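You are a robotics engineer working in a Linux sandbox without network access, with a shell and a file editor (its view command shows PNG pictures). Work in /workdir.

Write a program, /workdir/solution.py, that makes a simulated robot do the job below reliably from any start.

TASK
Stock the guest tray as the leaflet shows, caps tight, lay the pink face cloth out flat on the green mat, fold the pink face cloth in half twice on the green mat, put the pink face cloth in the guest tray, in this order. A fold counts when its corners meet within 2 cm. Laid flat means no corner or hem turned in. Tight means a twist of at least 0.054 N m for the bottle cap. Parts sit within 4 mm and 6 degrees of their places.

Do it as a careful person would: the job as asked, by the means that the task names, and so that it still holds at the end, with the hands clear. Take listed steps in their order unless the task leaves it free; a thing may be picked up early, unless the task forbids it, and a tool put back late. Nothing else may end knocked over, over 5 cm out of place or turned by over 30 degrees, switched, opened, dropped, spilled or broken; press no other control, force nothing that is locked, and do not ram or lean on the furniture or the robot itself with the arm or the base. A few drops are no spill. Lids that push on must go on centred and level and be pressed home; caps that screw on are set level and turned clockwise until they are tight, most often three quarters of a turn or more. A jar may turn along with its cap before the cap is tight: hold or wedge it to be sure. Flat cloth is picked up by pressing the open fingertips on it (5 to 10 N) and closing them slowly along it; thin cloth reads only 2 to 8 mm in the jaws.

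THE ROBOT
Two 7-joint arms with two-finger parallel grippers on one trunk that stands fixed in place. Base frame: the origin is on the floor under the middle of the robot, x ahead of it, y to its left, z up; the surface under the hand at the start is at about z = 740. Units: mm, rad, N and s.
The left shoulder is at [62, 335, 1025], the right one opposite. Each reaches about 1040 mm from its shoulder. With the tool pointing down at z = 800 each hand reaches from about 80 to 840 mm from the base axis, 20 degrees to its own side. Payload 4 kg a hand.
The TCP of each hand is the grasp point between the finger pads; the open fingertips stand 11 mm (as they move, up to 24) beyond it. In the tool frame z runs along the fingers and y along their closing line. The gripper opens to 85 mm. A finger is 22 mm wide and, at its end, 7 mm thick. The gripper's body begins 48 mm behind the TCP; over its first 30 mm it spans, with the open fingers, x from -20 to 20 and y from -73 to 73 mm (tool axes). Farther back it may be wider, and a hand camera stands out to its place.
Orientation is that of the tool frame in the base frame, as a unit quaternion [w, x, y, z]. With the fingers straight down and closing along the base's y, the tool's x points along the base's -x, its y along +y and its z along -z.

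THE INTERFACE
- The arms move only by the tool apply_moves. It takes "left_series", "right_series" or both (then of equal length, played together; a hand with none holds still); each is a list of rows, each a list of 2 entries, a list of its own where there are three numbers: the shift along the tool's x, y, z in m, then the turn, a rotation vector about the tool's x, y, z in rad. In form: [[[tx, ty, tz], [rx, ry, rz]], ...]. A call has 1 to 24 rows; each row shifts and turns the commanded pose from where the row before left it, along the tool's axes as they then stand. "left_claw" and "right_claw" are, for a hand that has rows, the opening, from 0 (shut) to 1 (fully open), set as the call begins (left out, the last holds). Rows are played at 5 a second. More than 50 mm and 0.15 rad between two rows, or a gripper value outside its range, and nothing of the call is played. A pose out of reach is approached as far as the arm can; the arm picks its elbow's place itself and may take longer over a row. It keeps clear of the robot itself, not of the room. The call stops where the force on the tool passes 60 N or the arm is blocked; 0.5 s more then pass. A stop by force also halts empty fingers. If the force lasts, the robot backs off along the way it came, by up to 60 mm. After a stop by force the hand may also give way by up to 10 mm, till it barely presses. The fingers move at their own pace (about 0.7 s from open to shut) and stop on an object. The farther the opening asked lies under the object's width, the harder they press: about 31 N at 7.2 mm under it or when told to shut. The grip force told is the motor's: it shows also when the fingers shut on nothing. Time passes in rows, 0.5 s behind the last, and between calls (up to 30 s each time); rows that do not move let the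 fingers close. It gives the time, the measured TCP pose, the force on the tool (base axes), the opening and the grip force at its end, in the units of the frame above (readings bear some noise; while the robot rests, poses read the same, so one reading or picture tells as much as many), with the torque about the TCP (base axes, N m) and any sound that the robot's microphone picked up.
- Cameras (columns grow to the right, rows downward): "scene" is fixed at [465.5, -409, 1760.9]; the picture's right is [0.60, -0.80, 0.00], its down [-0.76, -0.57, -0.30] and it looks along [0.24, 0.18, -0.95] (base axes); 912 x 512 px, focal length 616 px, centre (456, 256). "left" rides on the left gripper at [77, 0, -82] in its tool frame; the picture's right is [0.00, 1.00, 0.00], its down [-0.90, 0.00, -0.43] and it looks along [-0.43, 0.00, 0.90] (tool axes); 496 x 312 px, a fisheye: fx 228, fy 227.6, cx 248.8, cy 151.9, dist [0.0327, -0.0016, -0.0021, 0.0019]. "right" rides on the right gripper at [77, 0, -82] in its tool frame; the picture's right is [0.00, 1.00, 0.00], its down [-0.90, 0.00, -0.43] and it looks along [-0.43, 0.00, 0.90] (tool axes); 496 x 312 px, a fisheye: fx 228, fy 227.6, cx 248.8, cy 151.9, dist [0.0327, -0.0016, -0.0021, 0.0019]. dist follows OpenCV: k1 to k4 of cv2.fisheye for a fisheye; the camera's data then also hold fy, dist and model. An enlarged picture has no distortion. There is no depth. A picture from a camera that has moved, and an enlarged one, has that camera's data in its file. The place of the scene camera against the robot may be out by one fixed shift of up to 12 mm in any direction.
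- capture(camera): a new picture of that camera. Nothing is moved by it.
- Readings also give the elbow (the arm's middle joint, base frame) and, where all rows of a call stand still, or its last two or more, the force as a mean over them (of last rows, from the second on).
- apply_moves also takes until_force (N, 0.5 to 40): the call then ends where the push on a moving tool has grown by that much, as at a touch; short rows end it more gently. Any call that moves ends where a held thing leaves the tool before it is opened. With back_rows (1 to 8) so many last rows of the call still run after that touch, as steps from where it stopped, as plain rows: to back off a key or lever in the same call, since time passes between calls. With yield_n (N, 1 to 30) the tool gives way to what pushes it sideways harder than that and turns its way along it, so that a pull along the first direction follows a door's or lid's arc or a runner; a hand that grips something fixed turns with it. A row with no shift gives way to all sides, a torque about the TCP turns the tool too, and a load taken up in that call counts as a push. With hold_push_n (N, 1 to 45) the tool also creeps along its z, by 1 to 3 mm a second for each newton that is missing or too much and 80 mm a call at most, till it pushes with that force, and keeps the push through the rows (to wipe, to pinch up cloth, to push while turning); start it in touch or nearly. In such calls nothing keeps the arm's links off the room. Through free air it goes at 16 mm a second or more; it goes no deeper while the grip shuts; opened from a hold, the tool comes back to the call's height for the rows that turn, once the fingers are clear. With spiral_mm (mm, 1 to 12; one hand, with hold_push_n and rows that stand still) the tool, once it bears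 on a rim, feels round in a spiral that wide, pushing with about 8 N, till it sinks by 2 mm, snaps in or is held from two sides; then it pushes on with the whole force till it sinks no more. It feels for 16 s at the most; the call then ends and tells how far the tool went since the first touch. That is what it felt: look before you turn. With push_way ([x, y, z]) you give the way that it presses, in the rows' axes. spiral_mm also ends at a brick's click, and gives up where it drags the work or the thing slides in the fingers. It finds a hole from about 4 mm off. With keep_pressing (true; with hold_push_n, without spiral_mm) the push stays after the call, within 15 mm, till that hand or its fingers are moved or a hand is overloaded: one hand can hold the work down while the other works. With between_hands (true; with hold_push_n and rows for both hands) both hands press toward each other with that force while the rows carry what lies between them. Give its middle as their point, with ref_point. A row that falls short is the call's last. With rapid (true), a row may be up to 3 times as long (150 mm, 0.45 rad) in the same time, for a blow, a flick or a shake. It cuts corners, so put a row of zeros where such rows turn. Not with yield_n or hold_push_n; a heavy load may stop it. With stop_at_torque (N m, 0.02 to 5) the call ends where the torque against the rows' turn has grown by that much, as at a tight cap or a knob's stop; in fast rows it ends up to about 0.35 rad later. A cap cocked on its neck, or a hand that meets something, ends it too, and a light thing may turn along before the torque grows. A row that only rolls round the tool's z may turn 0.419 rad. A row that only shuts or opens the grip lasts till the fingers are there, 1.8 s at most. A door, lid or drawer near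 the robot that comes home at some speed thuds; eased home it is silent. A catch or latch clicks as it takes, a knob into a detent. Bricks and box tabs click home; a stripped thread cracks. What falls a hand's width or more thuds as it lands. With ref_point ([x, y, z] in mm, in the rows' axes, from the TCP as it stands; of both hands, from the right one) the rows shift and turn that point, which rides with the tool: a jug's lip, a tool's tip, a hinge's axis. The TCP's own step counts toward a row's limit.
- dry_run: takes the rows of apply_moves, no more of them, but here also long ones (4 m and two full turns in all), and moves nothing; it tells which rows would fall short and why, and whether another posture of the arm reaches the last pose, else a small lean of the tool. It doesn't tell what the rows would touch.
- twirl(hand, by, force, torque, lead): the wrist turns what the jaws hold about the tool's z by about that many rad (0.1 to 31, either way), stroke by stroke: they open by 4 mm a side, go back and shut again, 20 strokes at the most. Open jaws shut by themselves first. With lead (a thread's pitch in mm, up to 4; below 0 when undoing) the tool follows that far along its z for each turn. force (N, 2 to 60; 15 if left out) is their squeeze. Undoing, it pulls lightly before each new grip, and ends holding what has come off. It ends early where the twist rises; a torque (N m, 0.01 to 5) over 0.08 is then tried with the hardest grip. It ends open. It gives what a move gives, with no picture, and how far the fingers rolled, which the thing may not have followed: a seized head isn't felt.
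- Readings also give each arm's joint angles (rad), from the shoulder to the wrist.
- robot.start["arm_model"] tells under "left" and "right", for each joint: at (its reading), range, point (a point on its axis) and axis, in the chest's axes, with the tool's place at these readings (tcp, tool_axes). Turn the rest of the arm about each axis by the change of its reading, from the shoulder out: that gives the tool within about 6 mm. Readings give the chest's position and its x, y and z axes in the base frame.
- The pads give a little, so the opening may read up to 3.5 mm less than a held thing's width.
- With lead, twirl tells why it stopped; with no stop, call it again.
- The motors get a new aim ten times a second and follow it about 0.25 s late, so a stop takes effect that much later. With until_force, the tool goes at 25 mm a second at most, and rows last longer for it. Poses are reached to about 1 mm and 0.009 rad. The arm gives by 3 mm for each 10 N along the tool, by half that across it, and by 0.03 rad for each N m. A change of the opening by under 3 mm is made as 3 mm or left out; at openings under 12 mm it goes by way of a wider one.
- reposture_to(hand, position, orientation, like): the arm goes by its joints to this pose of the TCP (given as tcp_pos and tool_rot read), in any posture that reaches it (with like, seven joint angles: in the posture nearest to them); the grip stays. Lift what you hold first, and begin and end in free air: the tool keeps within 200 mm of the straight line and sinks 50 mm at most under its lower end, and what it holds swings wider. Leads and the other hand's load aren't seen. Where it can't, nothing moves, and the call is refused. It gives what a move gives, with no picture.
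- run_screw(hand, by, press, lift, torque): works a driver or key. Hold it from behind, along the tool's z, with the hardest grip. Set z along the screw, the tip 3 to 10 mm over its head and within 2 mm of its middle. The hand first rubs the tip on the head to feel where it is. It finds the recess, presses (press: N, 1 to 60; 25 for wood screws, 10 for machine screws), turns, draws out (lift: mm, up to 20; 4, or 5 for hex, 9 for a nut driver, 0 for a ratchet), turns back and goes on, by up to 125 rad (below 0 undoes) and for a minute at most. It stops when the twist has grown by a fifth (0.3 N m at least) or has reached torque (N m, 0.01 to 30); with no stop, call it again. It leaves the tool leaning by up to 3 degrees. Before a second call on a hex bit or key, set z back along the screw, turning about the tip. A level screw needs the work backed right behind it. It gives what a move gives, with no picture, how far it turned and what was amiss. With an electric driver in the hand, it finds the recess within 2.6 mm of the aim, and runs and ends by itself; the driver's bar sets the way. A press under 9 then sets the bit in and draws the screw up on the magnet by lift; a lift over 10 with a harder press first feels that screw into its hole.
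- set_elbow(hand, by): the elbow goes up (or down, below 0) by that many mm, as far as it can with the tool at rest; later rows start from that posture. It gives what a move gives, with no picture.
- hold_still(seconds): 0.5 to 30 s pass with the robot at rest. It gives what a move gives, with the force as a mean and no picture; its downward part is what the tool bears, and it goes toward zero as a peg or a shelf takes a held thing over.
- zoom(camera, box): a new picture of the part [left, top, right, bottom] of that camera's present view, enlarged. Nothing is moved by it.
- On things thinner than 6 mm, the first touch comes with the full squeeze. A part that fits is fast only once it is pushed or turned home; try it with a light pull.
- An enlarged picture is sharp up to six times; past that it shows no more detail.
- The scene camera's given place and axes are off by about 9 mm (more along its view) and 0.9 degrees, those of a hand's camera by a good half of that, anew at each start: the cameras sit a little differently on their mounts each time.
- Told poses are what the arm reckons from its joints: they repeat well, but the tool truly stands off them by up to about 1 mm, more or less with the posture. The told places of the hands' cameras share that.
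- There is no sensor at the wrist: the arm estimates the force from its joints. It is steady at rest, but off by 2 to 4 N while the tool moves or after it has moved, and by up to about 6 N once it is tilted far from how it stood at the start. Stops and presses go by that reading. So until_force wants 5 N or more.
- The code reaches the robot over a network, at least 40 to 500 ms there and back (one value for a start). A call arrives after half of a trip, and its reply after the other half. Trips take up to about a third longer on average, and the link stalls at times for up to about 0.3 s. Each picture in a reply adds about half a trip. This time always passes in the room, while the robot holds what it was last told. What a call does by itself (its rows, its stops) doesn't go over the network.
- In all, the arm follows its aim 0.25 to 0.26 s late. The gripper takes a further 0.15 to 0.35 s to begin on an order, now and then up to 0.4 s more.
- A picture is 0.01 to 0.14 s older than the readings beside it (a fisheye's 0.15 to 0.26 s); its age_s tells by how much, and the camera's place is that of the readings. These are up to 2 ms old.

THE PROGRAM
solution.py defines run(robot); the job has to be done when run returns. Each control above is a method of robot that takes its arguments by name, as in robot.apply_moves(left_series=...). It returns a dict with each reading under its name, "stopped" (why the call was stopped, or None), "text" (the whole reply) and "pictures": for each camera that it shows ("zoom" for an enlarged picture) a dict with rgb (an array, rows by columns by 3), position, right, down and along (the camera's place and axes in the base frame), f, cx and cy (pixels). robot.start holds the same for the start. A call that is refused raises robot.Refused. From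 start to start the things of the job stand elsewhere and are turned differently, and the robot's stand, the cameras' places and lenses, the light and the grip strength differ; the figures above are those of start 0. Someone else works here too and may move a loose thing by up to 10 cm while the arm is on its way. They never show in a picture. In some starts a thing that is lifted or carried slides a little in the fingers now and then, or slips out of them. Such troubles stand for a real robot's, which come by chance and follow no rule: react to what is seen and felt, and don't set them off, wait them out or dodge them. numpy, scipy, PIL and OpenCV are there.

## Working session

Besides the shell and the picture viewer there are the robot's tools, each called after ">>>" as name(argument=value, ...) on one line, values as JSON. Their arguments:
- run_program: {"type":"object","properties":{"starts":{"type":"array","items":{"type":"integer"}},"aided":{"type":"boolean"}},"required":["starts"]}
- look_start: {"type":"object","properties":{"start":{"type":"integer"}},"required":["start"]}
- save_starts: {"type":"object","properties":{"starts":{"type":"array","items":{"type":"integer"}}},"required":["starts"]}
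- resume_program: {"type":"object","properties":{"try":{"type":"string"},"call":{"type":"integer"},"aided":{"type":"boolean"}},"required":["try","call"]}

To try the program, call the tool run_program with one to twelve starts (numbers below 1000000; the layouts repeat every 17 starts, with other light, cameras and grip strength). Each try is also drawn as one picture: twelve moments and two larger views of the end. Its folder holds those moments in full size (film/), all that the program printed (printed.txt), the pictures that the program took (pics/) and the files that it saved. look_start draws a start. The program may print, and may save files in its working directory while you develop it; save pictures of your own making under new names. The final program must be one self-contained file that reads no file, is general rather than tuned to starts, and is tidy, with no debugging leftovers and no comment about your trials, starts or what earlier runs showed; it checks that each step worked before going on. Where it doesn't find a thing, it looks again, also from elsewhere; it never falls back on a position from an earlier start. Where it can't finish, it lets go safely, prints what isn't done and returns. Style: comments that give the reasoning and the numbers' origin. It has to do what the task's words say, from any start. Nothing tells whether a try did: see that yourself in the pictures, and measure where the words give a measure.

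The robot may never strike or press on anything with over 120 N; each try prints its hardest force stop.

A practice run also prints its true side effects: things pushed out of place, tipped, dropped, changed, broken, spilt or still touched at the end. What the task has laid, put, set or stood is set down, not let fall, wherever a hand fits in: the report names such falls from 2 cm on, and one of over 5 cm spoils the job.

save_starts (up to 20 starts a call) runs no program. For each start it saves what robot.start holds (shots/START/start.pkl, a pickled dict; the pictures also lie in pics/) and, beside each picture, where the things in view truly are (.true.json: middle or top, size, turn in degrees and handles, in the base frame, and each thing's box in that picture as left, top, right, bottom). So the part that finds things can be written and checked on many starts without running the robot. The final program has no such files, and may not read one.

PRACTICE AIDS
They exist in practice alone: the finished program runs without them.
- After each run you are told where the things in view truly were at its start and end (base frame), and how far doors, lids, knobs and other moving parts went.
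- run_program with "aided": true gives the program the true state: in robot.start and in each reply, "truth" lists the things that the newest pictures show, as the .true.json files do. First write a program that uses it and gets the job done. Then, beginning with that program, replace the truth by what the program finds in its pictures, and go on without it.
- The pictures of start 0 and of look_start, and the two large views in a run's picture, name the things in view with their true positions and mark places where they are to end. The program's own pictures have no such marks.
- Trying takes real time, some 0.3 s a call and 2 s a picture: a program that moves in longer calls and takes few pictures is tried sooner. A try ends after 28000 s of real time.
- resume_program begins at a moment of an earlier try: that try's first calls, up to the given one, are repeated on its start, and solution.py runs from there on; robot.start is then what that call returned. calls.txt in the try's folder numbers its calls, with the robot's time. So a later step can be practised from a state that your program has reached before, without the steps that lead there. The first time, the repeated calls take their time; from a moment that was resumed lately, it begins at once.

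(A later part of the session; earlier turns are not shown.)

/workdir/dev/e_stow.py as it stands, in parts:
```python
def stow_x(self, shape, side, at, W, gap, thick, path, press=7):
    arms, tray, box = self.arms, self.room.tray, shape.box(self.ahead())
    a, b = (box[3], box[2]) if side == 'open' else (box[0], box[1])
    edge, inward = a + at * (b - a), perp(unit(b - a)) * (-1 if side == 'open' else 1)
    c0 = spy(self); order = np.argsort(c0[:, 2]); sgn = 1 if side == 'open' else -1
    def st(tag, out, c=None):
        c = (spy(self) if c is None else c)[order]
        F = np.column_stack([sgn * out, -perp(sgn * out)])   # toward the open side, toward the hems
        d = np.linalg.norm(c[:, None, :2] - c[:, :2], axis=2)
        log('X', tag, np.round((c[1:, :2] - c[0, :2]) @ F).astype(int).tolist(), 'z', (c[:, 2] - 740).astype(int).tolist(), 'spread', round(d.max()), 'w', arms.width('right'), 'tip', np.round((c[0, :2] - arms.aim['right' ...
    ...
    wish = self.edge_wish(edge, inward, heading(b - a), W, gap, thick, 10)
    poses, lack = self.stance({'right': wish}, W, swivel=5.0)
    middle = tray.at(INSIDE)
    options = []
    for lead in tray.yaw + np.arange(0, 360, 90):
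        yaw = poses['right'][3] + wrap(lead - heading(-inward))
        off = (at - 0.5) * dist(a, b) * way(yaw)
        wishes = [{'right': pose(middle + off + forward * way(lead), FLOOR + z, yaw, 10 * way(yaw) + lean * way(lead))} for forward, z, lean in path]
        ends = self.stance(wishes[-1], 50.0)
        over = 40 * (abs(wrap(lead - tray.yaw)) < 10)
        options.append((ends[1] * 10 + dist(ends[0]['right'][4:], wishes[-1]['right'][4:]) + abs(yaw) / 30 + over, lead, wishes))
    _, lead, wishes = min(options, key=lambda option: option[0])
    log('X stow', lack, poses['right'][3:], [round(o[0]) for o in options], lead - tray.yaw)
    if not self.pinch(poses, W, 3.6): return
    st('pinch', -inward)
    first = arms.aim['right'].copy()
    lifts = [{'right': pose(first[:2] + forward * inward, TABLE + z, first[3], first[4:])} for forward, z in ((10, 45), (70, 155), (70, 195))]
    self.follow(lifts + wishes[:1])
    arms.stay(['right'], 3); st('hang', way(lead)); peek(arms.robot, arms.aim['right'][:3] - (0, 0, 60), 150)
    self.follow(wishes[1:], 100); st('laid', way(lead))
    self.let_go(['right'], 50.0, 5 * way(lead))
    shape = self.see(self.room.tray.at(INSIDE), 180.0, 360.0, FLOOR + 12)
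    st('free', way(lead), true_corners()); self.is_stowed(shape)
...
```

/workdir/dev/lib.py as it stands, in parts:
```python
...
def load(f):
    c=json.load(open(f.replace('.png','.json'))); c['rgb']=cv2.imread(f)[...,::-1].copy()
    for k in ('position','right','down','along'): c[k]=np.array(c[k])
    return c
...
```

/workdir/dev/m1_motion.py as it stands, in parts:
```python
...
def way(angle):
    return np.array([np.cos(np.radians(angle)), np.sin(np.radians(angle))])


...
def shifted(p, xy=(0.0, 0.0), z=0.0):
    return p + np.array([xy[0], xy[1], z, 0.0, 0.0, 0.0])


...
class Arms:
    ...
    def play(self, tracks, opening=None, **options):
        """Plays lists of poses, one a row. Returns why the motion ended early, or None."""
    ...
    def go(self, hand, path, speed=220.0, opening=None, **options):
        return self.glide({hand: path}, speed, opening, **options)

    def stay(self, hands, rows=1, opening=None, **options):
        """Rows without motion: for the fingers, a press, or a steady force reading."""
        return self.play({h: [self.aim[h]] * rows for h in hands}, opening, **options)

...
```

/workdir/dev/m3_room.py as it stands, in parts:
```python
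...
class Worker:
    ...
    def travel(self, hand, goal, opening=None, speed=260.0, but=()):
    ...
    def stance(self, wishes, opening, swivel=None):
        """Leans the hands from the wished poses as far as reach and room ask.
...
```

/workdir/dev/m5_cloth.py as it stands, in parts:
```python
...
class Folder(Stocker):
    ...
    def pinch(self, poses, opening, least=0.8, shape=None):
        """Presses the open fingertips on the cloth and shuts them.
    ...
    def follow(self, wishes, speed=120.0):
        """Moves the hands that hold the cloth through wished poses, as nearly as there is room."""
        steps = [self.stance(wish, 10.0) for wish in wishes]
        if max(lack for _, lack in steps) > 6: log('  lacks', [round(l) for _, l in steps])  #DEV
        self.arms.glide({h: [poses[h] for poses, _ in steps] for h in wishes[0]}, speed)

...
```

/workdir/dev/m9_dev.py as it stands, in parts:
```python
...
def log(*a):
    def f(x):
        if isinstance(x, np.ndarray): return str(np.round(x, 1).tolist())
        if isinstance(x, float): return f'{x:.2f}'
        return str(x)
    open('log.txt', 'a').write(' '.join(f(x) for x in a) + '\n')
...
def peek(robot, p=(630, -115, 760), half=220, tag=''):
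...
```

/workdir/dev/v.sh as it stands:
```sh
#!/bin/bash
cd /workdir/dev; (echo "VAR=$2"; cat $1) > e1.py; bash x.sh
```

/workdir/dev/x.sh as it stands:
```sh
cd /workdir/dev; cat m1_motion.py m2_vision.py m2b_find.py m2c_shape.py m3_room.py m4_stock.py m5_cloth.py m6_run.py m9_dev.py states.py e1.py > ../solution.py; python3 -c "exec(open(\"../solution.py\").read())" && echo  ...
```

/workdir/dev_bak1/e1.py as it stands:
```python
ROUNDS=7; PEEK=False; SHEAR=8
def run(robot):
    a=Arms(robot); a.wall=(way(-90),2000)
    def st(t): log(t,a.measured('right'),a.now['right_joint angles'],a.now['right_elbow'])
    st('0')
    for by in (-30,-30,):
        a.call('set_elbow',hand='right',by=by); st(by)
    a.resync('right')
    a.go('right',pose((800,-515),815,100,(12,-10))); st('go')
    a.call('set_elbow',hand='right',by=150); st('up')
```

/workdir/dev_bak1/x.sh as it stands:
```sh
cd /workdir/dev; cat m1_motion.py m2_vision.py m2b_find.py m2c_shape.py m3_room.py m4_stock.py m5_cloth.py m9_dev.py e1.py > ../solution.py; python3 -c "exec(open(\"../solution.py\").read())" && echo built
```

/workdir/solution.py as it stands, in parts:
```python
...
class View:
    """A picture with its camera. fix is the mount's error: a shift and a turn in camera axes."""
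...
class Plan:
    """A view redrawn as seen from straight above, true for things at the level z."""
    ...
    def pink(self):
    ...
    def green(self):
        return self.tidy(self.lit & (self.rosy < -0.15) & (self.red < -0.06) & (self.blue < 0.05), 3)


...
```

View /tmp/a.png

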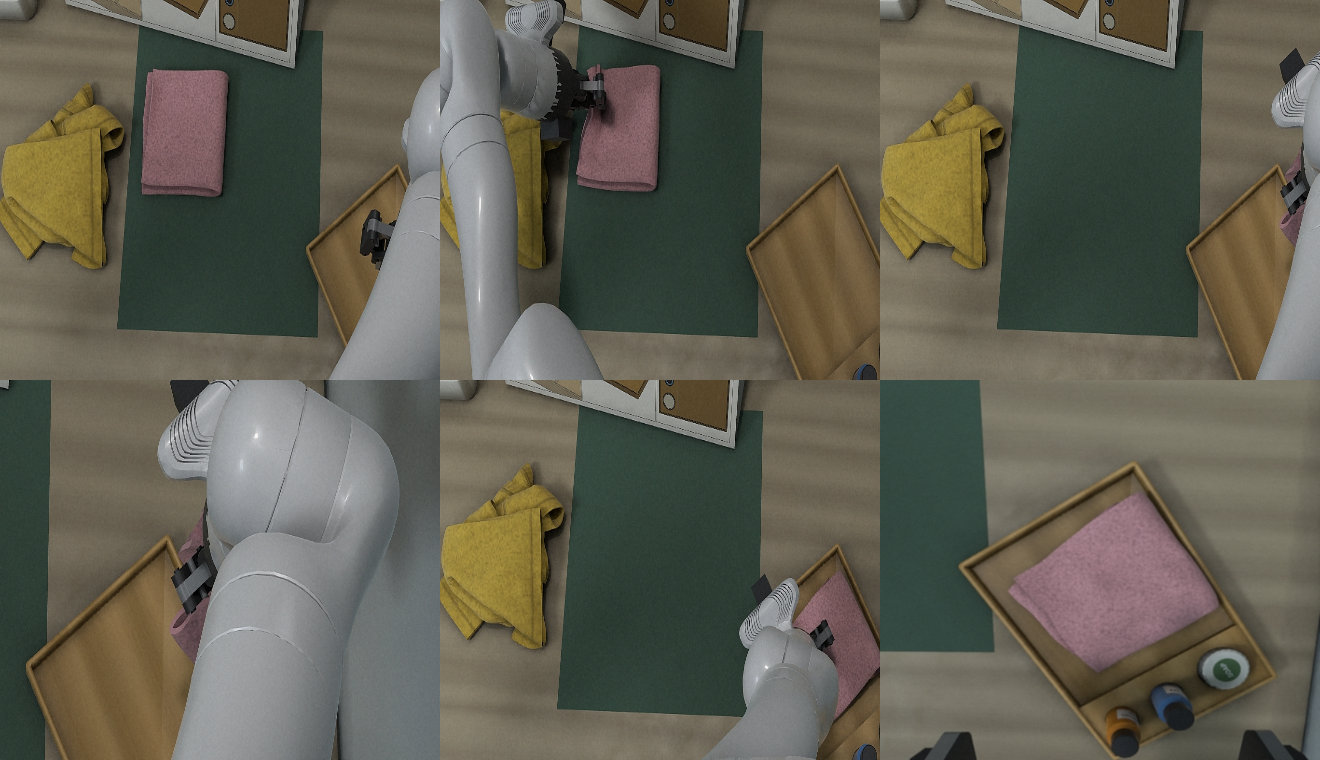

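```bash
cd /workdir; python3 - <<'P'
f='dev/e_stow.py'; s=open(f).read()
s=s.replace("path, press=7):","path, scoop=False):")
s=s.replace("    if not self.pinch(poses, W, 3.6): return\n","""    if scoop:
        self.travel('right', shifted(poses['right'], z=45), W)
        arms.go('right', shifted(poses['right'], z=1), 25, until_force=12)
        arms.stay(['right'], 3, hold_push_n=7)
        for o in np.arange(W - 8, 14, -8):
            arms.play({'right': [shifted(arms.aim['right'], 4 * inward)] * 2}, o, hold_push_n=7)
        arms.stay(['right'], 2, opening=0, hold_push_n=7)
    elif not self.pinch(poses, W, 3.6): return
""")
s=s.replace("st('hang', way(lead)); peek(arms.robot, arms.aim['right'][:3] - (0, 0, 60), 150)","pass")
s=s.replace("self.follow(wishes[1:], 100); st('laid', way(lead))","self.follow(wishes[1:], 100)")
s=s.replace("    st('pinch', -inward)\n","")
s=s.replace("ends = self.stance(wishes[-1], 50.0)","ends = self.stance(wishes[-1], 50.0); ends = ends[0], ends[1] + max(self.stance(x, 10.0)[1] for x in wishes[:3])")
open(f,'w').write(s)
P
cat > dev/xl.sh <<'P'
#!/bin/bash
cd /workdir; for d in $(ls -d runs/* | tail -${1:-1}); do echo $d; grep -E "^X|stowed|neat|lacks" $d/log.txt | cut -c1-170; done; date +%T
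P
bash dev/v.sh e_stow.py "('fold',0.5,55,3,14,((-190,190,-12),(-190,115,-12),(-120,65,-12),(-60,42,-12),(10,28,-12),(42,15,-12)))"
```

```text
built
```

>>> resume_program(try="032_start216", call=428, aided=true)

```text
start 216: the program ran to its end; ended at 791 s after 17 calls; force stops 0; side effects: none; picture: runs/034_start216/film.png
truly, at the start (base frame, mm): guest tray middle [495.0, -412.0, 750.0], turned 33.0 degrees; little shampoo bottle middle [540.0, -328.0, 780.0], turned 33.0 degrees; little lotion bottle middle [456.0, -382.0, 780.0], turned 33.0 degrees; round soap middle [583.0, -404.0, 757.0], turned 33.0 degrees; bottle cap middle [518.0, -396.0, 753.0], turned 33.0 degrees; bottle cap middle [505.0, -464.0, 753.0], turned 33.0 degrees; pink face cloth middle [752.0, -358.0, 761.0], its own corners [[778.0, -287.0, 745.0], [699.0, -349.0, 743.0], [731.0, -499.0, 743.0], [849.0, -303.0, 744.0]], 34% lying open; green mat top [640.0, -115.0, 740.0], turned -90.0 degrees; guest tray inside top [523.0, -393.0, 745.0], turned 33.0 degrees; yellow t-shirt middle [624.0, 154.0, 763.0], its own corners (two of the hem, then the upper outer ends) [[535.0, 135.0, 742.0], [605.0, 76.0, 755.0], [679.0, 67.0, 751.0], [589.0, 256.0, 741.0]], the middle of its top edge [731.0, 122.0, 754.0], 24% lying open
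truly, at the end (base frame, mm): guest tray middle [496.0, -405.0, 750.0], turned 33.0 degrees; little shampoo bottle middle [387.0, -405.0, 780.0], turned 35.0 degrees; little lotion bottle middle [414.0, -448.0, 780.0], turned 37.0 degrees; round soap middle [448.0, -500.0, 757.0], turned 33.0 degrees; bottle cap middle [414.0, -448.0, 814.0], turned -143.0 degrees; bottle cap middle [387.0, -405.0, 814.0], turned -144.0 degrees; pink face cloth middle [519.0, -396.0, 758.0], its own corners [[548.0, -308.0, 754.0], [540.0, -308.0, 759.0], [554.0, -316.0, 772.0], [536.0, -307.0, 749.0]], 25% lying open; green mat top [640.0, -115.0, 740.0], turned -90.0 degrees; guest tray inside top [524.0, -387.0, 745.0], turned 33.0 degrees; folded blue t-shirt middle [611.0, 394.0, 770.0], turned -89.0 degrees; folded blue t-shirt middle [607.0, 387.0, 750.0], turned -91.0 degrees; yellow t-shirt middle [624.0, 154.0, 763.0], its own corners (two of the hem, then the upper outer ends) [[535.0, 135.0, 742.0], [605.0, 76.0, 755.0], [679.0, 67.0, 751.0], [589.0, 256.0, 741.0]], the middle of its top edge [731.0, 122.0, 754.0], 24% lying open
```

```bash
cd /workdir; bash dev/v.sh e_stow.py "('open',0.6,50,4,16,((-85,190,-12),(-85,145,-12),(-40,80,-12),(20,25,-12),(42,15,-12)),True)"
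```

```text
built
```

>>> resume_program(try="032_start216", call=428, aided=true)

```text
start 216: the program ran to its end; ended at 795 s after 21 calls; force stops 0; side effects: none; picture: runs/035_start216/film.png
truly, at the start (base frame, mm): guest tray middle [495.0, -412.0, 750.0], turned 33.0 degrees; little shampoo bottle middle [540.0, -328.0, 780.0], turned 33.0 degrees; little lotion bottle middle [456.0, -382.0, 780.0], turned 33.0 degrees; round soap middle [583.0, -404.0, 757.0], turned 33.0 degrees; bottle cap middle [518.0, -396.0, 753.0], turned 33.0 degrees; bottle cap middle [505.0, -464.0, 753.0], turned 33.0 degrees; pink face cloth middle [752.0, -358.0, 761.0], its own corners [[778.0, -287.0, 745.0], [699.0, -349.0, 743.0], [731.0, -499.0, 743.0], [849.0, -303.0, 744.0]], 34% lying open; green mat top [640.0, -115.0, 740.0], turned -90.0 degrees; guest tray inside top [523.0, -393.0, 745.0], turned 33.0 degrees; yellow t-shirt middle [624.0, 154.0, 763.0], its own corners (two of the hem, then the upper outer ends) [[535.0, 135.0, 742.0], [605.0, 76.0, 755.0], [679.0, 67.0, 751.0], [589.0, 256.0, 741.0]], the middle of its top edge [731.0, 122.0, 754.0], 24% lying open
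truly, at the end (base frame, mm): guest tray middle [496.0, -405.0, 750.0], turned 33.0 degrees; little shampoo bottle middle [387.0, -405.0, 780.0], turned 35.0 degrees; little lotion bottle middle [414.0, -448.0, 780.0], turned 37.0 degrees; round soap middle [448.0, -500.0, 757.0], turned 33.0 degrees; bottle cap middle [414.0, -448.0, 814.0], turned -143.0 degrees; bottle cap middle [387.0, -405.0, 814.0], turned -144.0 degrees; pink face cloth middle [515.0, -391.0, 760.0], its own corners [[530.0, -301.0, 753.0], [529.0, -298.0, 758.0], [540.0, -308.0, 767.0], [525.0, -302.0, 748.0]], 25% lying open; green mat top [640.0, -115.0, 740.0], turned -90.0 degrees; guest tray inside top [524.0, -387.0, 745.0], turned 33.0 degrees; folded blue t-shirt middle [611.0, 394.0, 770.0], turned -89.0 degrees; folded blue t-shirt middle [607.0, 387.0, 750.0], turned -91.0 degrees; yellow t-shirt middle [624.0, 154.0, 763.0], its own corners (two of the hem, then the upper outer ends) [[535.0, 135.0, 742.0], [605.0, 76.0, 755.0], [679.0, 67.0, 751.0], [589.0, 256.0, 741.0]], the middle of its top edge [731.0, 122.0, 754.0], 24% lying open
```

```bash
cd /workdir; bash dev/xl.sh 2
```

```text
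runs/034_start216
X var ('fold', 0.5, 55, 3, 14, ((-190, 190, -12), (-190, 115, -12), (-120, 65, -12), (-60, 42, -12), (10, 28, -12), (42, 15, -12)))
X before [[-1, 0], [1, 1], [-9, 1]] z [4, 9, 15, 25] spread 10 w 85.30 tip [433, 247]
X stow 0.00 [-1.0, 10.3, 14.6] [244, 5, 20, 1] 270.00
X free [[-7, 9], [-3, 3], [-17, 10]] z [9, 14, 19, 32] spread 20 w 85.30 tip [32, 95]
 stowed? -4.48 [-10.1, -4.9]
 neat? 2 [-2.5, -1.7, 4.7, -4.7] 6.49
runs/035_start216
X var ('open', 0.6, 50, 4, 16, ((-85, 190, -12), (-85, 145, -12), (-40, 80, -12), (20, 25, -12), (42, 15, -12)), True)
X before [[-1, 0], [1, 1], [-9, 1]] z [4, 9, 15, 25] spread 10 w 85.30 tip [417, 273]
X stow 0.01 [2.5, 14.1, -18.1] [42, 1, 22, 5] 90.00
X free [[-2, 5], [1, 6], [-13, 9]] z [8, 13, 18, 27] spread 16 w 85.30 tip [42, 89]
 stowed? -8.64 [-10.7, 1.4]
 neat? 2 [-0.0, 0.7, -3.8, 0.5] 4.27
09:09:01
```

```bash
cd /workdir; bash dev/v.sh e_stow.py "('open',0.76,50,4,16,((-85,190,-12),(-85,145,-12),(-40,80,-12),(20,25,-12),(48,15,-12)),True)"
```

```text
built
```

>>> resume_program(try="032_start216", call=428, aided=true)

```text
start 216: the program ran to its end; ended at 794 s after 21 calls; force stops 0; side effects: none; picture: runs/036_start216/film.png
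truly, at the start (base frame, mm): guest tray middle [495.0, -412.0, 750.0], turned 33.0 degrees; little shampoo bottle middle [540.0, -328.0, 780.0], turned 33.0 degrees; little lotion bottle middle [456.0, -382.0, 780.0], turned 33.0 degrees; round soap middle [583.0, -404.0, 757.0], turned 33.0 degrees; bottle cap middle [518.0, -396.0, 753.0], turned 33.0 degrees; bottle cap middle [505.0, -464.0, 753.0], turned 33.0 degrees; pink face cloth middle [752.0, -358.0, 761.0], its own corners [[778.0, -287.0, 745.0], [699.0, -349.0, 743.0], [731.0, -499.0, 743.0], [849.0, -303.0, 744.0]], 34% lying open; green mat top [640.0, -115.0, 740.0], turned -90.0 degrees; guest tray inside top [523.0, -393.0, 745.0], turned 33.0 degrees; yellow t-shirt middle [624.0, 154.0, 763.0], its own corners (two of the hem, then the upper outer ends) [[535.0, 135.0, 742.0], [605.0, 76.0, 755.0], [679.0, 67.0, 751.0], [589.0, 256.0, 741.0]], the middle of its top edge [731.0, 122.0, 754.0], 24% lying open
truly, at the end (base frame, mm): guest tray middle [496.0, -405.0, 750.0], turned 33.0 degrees; little shampoo bottle middle [387.0, -405.0, 780.0], turned 35.0 degrees; little lotion bottle middle [414.0, -448.0, 780.0], turned 37.0 degrees; round soap middle [448.0, -500.0, 757.0], turned 33.0 degrees; bottle cap middle [414.0, -448.0, 814.0], turned -143.0 degrees; bottle cap middle [387.0, -405.0, 814.0], turned -144.0 degrees; pink face cloth middle [520.0, -384.0, 761.0], its own corners [[529.0, -297.0, 762.0], [527.0, -294.0, 770.0], [538.0, -304.0, 779.0], [533.0, -309.0, 747.0]], 24% lying open; green mat top [640.0, -115.0, 740.0], turned -90.0 degrees; guest tray inside top [524.0, -387.0, 745.0], turned 33.0 degrees; folded blue t-shirt middle [611.0, 394.0, 770.0], turned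 -89.0 degrees; folded blue t-shirt middle [607.0, 387.0, 750.0], turned -91.0 degrees; yellow t-shirt middle [624.0, 154.0, 763.0], its own corners (two of the hem, then the upper outer ends) [[535.0, 135.0, 742.0], [605.0, 76.0, 755.0], [679.0, 67.0, 751.0], [589.0, 256.0, 741.0]], the middle of its top edge [731.0, 122.0, 754.0], 24% lying open
```

```bash
cd /workdir; bash dev/xl.sh 1; tail -22 runs/036*/trace.txt | cut -c1-150; python3 - <<'P'
import cv2,json,glob,numpy as np
fs=sorted(glob.glob('/workdir/runs/032_start219/pics/*_right.png'))
a=cv2.imread(fs[-1]); b=cv2.imread(sorted(glob.glob('/workdir/runs/036*/v*cloth.png'))[-1]); 
cv2.imwrite('/tmp/a.png',np.hstack([cv2.resize(a,(763,480)),cv2.resize(b,(480,480))]))
P
```

```text
runs/036_start216
X var ('open', 0.76, 50, 4, 16, ((-85, 190, -12), (-85, 145, -12), (-40, 80, -12), (20, 25, -12), (48, 15, -12)), True)
X before [[-1, 0], [1, 1], [-9, 1]] z [4, 9, 15, 25] spread 10 w 85.30 tip [417, 273]
X stow 0.02 [2.6, 18.0, -17.9] [42, 1, 23, 5] 90.00
X free [[12, 3], [16, 3], [1, 7]] z [7, 22, 30, 39] spread 16 w 85.30 tip [32, 91]
 stowed? -6.37 [-4.4, 4.5]
 neat? 2 [2.1, 3.9, -8.7, -0.8] 8.21
09:12:15
[6/761.0] apply r [731.8, 5.8, 793.3, 2.2, 18.1, -18.2] F [-0.9, 1.0, 1.1] Tz -0.1 w 50.4 0.1 E [360, -52, 1122]  
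[11/764.0] apply r [731.6, 5.9, 750.0, 2.2, 18.1, -18.1] F [-0.1, -0.1, 2.9] Tz -0.33 w 50.4 0.1 E [360, -46, 1104] {'until_force': 12} 
[14/765.4] apply r [731.7, 6.5, 749.2, 2.4, 18.2, -17.9] F [-2.1, 0.5, 5.1] Tz -0.24 w 50.8 0.0 E [361, -46, 1104] {'hold_push_n': 7} 
[17/766.6] apply r [732.7, 3.8, 749.5, 2.4, 18.4, -17.5] F [-0.1, 1.6, 4.5] Tz -0.14 w 42.1 0.8 E [358, -46, 1110] {'hold_push_n': 7} 
[20/767.8] apply r [732.7, -1.1, 749.4, 2.6, 18.3, -17.8] F [-1.2, 2.6, 5.6] Tz -0.34 w 32.4 1.3 E [358, -46, 1112] {'hold_push_n': 7} 
[26/769.0] apply r [732.6, -5.7, 748.8, 2.7, 18.0, -18.0] F [-1.9, 2.3, 5.4] Tz -0.15 w 26.3 1.8 E [359, -47, 1113] {'hold_push_n': 7} 
[33/770.7] apply r [733.8, -11.4, 749.8, 2.4, 18.3, -18.1] F [-2.1, 1.5, 7.0] Tz -0.27 w 20.2 4.9 E [357, -47, 1119] {'hold_push_n': 7} 
[41/772.8] apply r [734.7, -12.3, 751.0, 2.5, 18.2, -18.5] F [-2.3, -1.5, 8.4] Tz -0.36 w 14.8 23.3 E [358, -48, 1117] {'hold_push_n': 7} 
[57/776.4] apply r [700.3, -177.2, 928.3, 10.8, 17.2, -14.1] F [-0.1, 1.1, 1.1] Tz -0.35 w 14.0 21.1 E [300, -140, 1313]  
[70/779.8] apply r [600.4, -437.2, 935.7, 33.7, 15.1, -4.6] F [0.9, 0.3, 1.1] Tz -0.03 w 13.7 20.0 E [249, -321, 1401]  
[75/781.2] apply r [600.6, -437.0, 935.4, 33.7, 15.0, -4.7] F [0.6, 0.3, 1.0] Tz -0.03 w 13.7 19.9 E [249, -321, 1400]  
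[93/784.8] apply r [527.5, -327.6, 761.3, 33.7, 15.2, -4.9] F [2.2, -2.6, 4.5] Tz -0.08 w 14.0 20.6 E [303, -267, 1363]  
[104/787.2] apply r [527.8, -327.6, 761.0, 33.8, 15.3, -5.0] F [0.7, -0.6, 1.2] Tz -0.07 w 49.7 0.1 E [303, -267, 1363]  
[111/789.2] apply r [523.9, -322.1, 820.1, 33.8, 14.8, -4.4] F [0.0, -0.3, -0.4] Tz -0.21 w 49.7 0.1 E [253, -262, 1393]  
[112/790.2] apply l [329.9, 289.1, 970.6, -8.7, 0.0, 0.3] F [-0.9, -1.2, -0.2] Tz 0.05 w 30.2 0.0 E [53, 336, 1445]  
[114/792.5] apply r [474.4, -386.5, 978.6, 0.2, 14.1, 0.1] F [0.3, -1.3, 1.5] Tz -0.08 w 85.3 0.1 E [120, -313, 1441]  
[115/793.5] apply r [474.2, -386.6, 978.5, 0.2, 14.1, 0.0] F [0.3, -0.7, 1.2] Tz -0.08 w 85.3 0.1 E [121, -313, 1441]  
```

View /tmp/a.png

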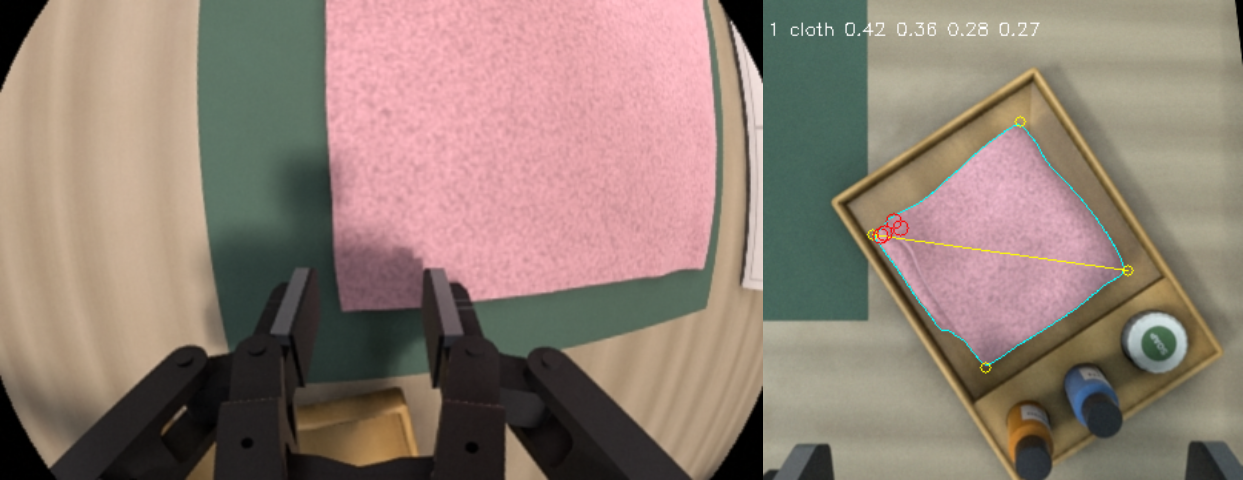

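```bash
cd /workdir; bash dev/v.sh e_stow.py "('open',0.6,50,4,16,((-85,190,0),(-85,145,0),(-40,80,8),(20,35,18),(44,25,20)),True)"
```

```text
built
```

>>> resume_program(try="032_start216", call=428, aided=true)

```text
start 216: the program ran to its end; ended at 795 s after 21 calls; force stops 0; side effects: none; picture: runs/037_start216/film.png
truly, at the start (base frame, mm): guest tray middle [495.0, -412.0, 750.0], turned 33.0 degrees; little shampoo bottle middle [540.0, -328.0, 780.0], turned 33.0 degrees; little lotion bottle middle [456.0, -382.0, 780.0], turned 33.0 degrees; round soap middle [583.0, -404.0, 757.0], turned 33.0 degrees; bottle cap middle [518.0, -396.0, 753.0], turned 33.0 degrees; bottle cap middle [505.0, -464.0, 753.0], turned 33.0 degrees; pink face cloth middle [752.0, -358.0, 761.0], its own corners [[778.0, -287.0, 745.0], [699.0, -349.0, 743.0], [731.0, -499.0, 743.0], [849.0, -303.0, 744.0]], 34% lying open; green mat top [640.0, -115.0, 740.0], turned -90.0 degrees; guest tray inside top [523.0, -393.0, 745.0], turned 33.0 degrees; yellow t-shirt middle [624.0, 154.0, 763.0], its own corners (two of the hem, then the upper outer ends) [[535.0, 135.0, 742.0], [605.0, 76.0, 755.0], [679.0, 67.0, 751.0], [589.0, 256.0, 741.0]], the middle of its top edge [731.0, 122.0, 754.0], 24% lying open
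truly, at the end (base frame, mm): guest tray middle [496.0, -405.0, 750.0], turned 33.0 degrees; little shampoo bottle middle [387.0, -405.0, 780.0], turned 35.0 degrees; little lotion bottle middle [414.0, -448.0, 780.0], turned 37.0 degrees; round soap middle [448.0, -500.0, 757.0], turned 33.0 degrees; bottle cap middle [414.0, -448.0, 814.0], turned -143.0 degrees; bottle cap middle [387.0, -405.0, 814.0], turned -144.0 degrees; pink face cloth middle [512.0, -382.0, 759.0], its own corners [[518.0, -288.0, 769.0], [525.0, -293.0, 769.0], [537.0, -305.0, 771.0], [518.0, -288.0, 762.0]], 25% lying open; green mat top [640.0, -115.0, 740.0], turned -90.0 degrees; guest tray inside top [524.0, -387.0, 745.0], turned 33.0 degrees; folded blue t-shirt middle [611.0, 394.0, 770.0], turned -89.0 degrees; folded blue t-shirt middle [607.0, 387.0, 750.0], turned -91.0 degrees; yellow t-shirt middle [624.0, 154.0, 763.0], its own corners (two of the hem, then the upper outer ends) [[535.0, 135.0, 742.0], [605.0, 76.0, 755.0], [679.0, 67.0, 751.0], [589.0, 256.0, 741.0]], the middle of its top edge [731.0, 122.0, 754.0], 24% lying open
```

```bash
cd /workdir; bash dev/xl.sh 1; python3 - <<'P'
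import json,glob,cv2,numpy as np
exec(open('/workdir/solution.py').read())
f=sorted(glob.glob('/workdir/runs/032_start219/pics/*_right.png'))[-1]
j=json.load(open(f[:-3]+'json')); j={k:(np.array(v) if isinstance(v,list) else v) for k,v in j.items()}; j['rgb']=cv2.imread(f)[...,::-1].copy()
p=Plan(View(j,np.zeros(6)),np.array([540,-318.]),90,744,2.0)
pk=p.pink(); l,n=ndimage.label(pk)
for i in range(1,n+1): print((l==i).sum()*4, p.grey[l==i].mean(), p.rosy[l==i].mean())
print(np.median(p.grey[p.seen]), np.median(p.grey[p.green()]))
P
```

```text
runs/037_start216
X var ('open', 0.6, 50, 4, 16, ((-85, 190, 0), (-85, 145, 0), (-40, 80, 8), (20, 35, 18), (44, 25, 20)), True)
X before [[-1, 0], [1, 1], [-9, 1]] z [4, 9, 15, 25] spread 10 w 85.30 tip [417, 273]
X stow 0.01 [2.5, 14.1, -18.1] [42, 1, 4, 5] 90.00
X free [[0, 0], [-8, 3], [-25, 6]] z [22, 29, 29, 31] spread 25 w 85.30 tip [58, 91]
 stowed? 2.56 [-8.3, 12.1]
 neat? 2 [-2.4, 4.0, 2.3, 2.1] 12.03
09:15:43
1212 32.8009 0.19957638
56 26.525148 0.17937312
8 63.87507 0.17805806
4 50.47098 0.17716293
11344 174.01738 0.34081897
93.05054 69.74762
```

```bash
cd /workdir; bash dev/v.sh e_stow.py "('open',0.6,50,4,16,((-95,190,0),(-95,145,0),(-55,80,4),(0,32,8),(30,22,8)),True)"
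```

```text
built
```

>>> resume_program(try="032_start216", call=428, aided=true)

```text
start 216: the program ran to its end; ended at 795 s after 21 calls; force stops 0; side effects: none; picture: runs/038_start216/film.png
truly, at the start (base frame, mm): guest tray middle [495.0, -412.0, 750.0], turned 33.0 degrees; little shampoo bottle middle [540.0, -328.0, 780.0], turned 33.0 degrees; little lotion bottle middle [456.0, -382.0, 780.0], turned 33.0 degrees; round soap middle [583.0, -404.0, 757.0], turned 33.0 degrees; bottle cap middle [518.0, -396.0, 753.0], turned 33.0 degrees; bottle cap middle [505.0, -464.0, 753.0], turned 33.0 degrees; pink face cloth middle [752.0, -358.0, 761.0], its own corners [[778.0, -287.0, 745.0], [699.0, -349.0, 743.0], [731.0, -499.0, 743.0], [849.0, -303.0, 744.0]], 34% lying open; green mat top [640.0, -115.0, 740.0], turned -90.0 degrees; guest tray inside top [523.0, -393.0, 745.0], turned 33.0 degrees; yellow t-shirt middle [624.0, 154.0, 763.0], its own corners (two of the hem, then the upper outer ends) [[535.0, 135.0, 742.0], [605.0, 76.0, 755.0], [679.0, 67.0, 751.0], [589.0, 256.0, 741.0]], the middle of its top edge [731.0, 122.0, 754.0], 24% lying open
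truly, at the end (base frame, mm): guest tray middle [496.0, -405.0, 750.0], turned 33.0 degrees; little shampoo bottle middle [387.0, -405.0, 780.0], turned 35.0 degrees; little lotion bottle middle [414.0, -448.0, 780.0], turned 37.0 degrees; round soap middle [448.0, -500.0, 757.0], turned 33.0 degrees; bottle cap middle [414.0, -448.0, 814.0], turned -143.0 degrees; bottle cap middle [387.0, -405.0, 814.0], turned -144.0 degrees; pink face cloth middle [521.0, -396.0, 759.0], its own corners [[528.0, -303.0, 753.0], [533.0, -304.0, 758.0], [543.0, -313.0, 767.0], [527.0, -305.0, 748.0]], 25% lying open; green mat top [640.0, -115.0, 740.0], turned -90.0 degrees; guest tray inside top [524.0, -387.0, 745.0], turned 33.0 degrees; folded blue t-shirt middle [611.0, 394.0, 770.0], turned -89.0 degrees; folded blue t-shirt middle [607.0, 387.0, 750.0], turned -91.0 degrees; yellow t-shirt middle [624.0, 154.0, 763.0], its own corners (two of the hem, then the upper outer ends) [[535.0, 135.0, 742.0], [605.0, 76.0, 755.0], [679.0, 67.0, 751.0], [589.0, 256.0, 741.0]], the middle of its top edge [731.0, 122.0, 754.0], 24% lying open
```

```bash
cd /workdir; bash dev/xl.sh 1
```

```text
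runs/038_start216
X var ('open', 0.6, 50, 4, 16, ((-95, 190, 0), (-95, 145, 0), (-55, 80, 4), (0, 32, 8), (30, 22, 8)), True)
X before [[-1, 0], [1, 1], [-9, 1]] z [4, 9, 15, 25] spread 10 w 85.30 tip [417, 273]
X stow 0.01 [2.5, 14.1, -18.1] [42, 1, 4, 5] 90.00
X free [[1, 2], [-2, 6], [-16, 9]] z [8, 13, 18, 27] spread 18 w 85.30 tip [39, 89]
 stowed? -4.94 [-8.7, -5.6]
 neat? 2 [-3.0, 1.7, 2.3, -0.3] 7.53
09:19:17
```

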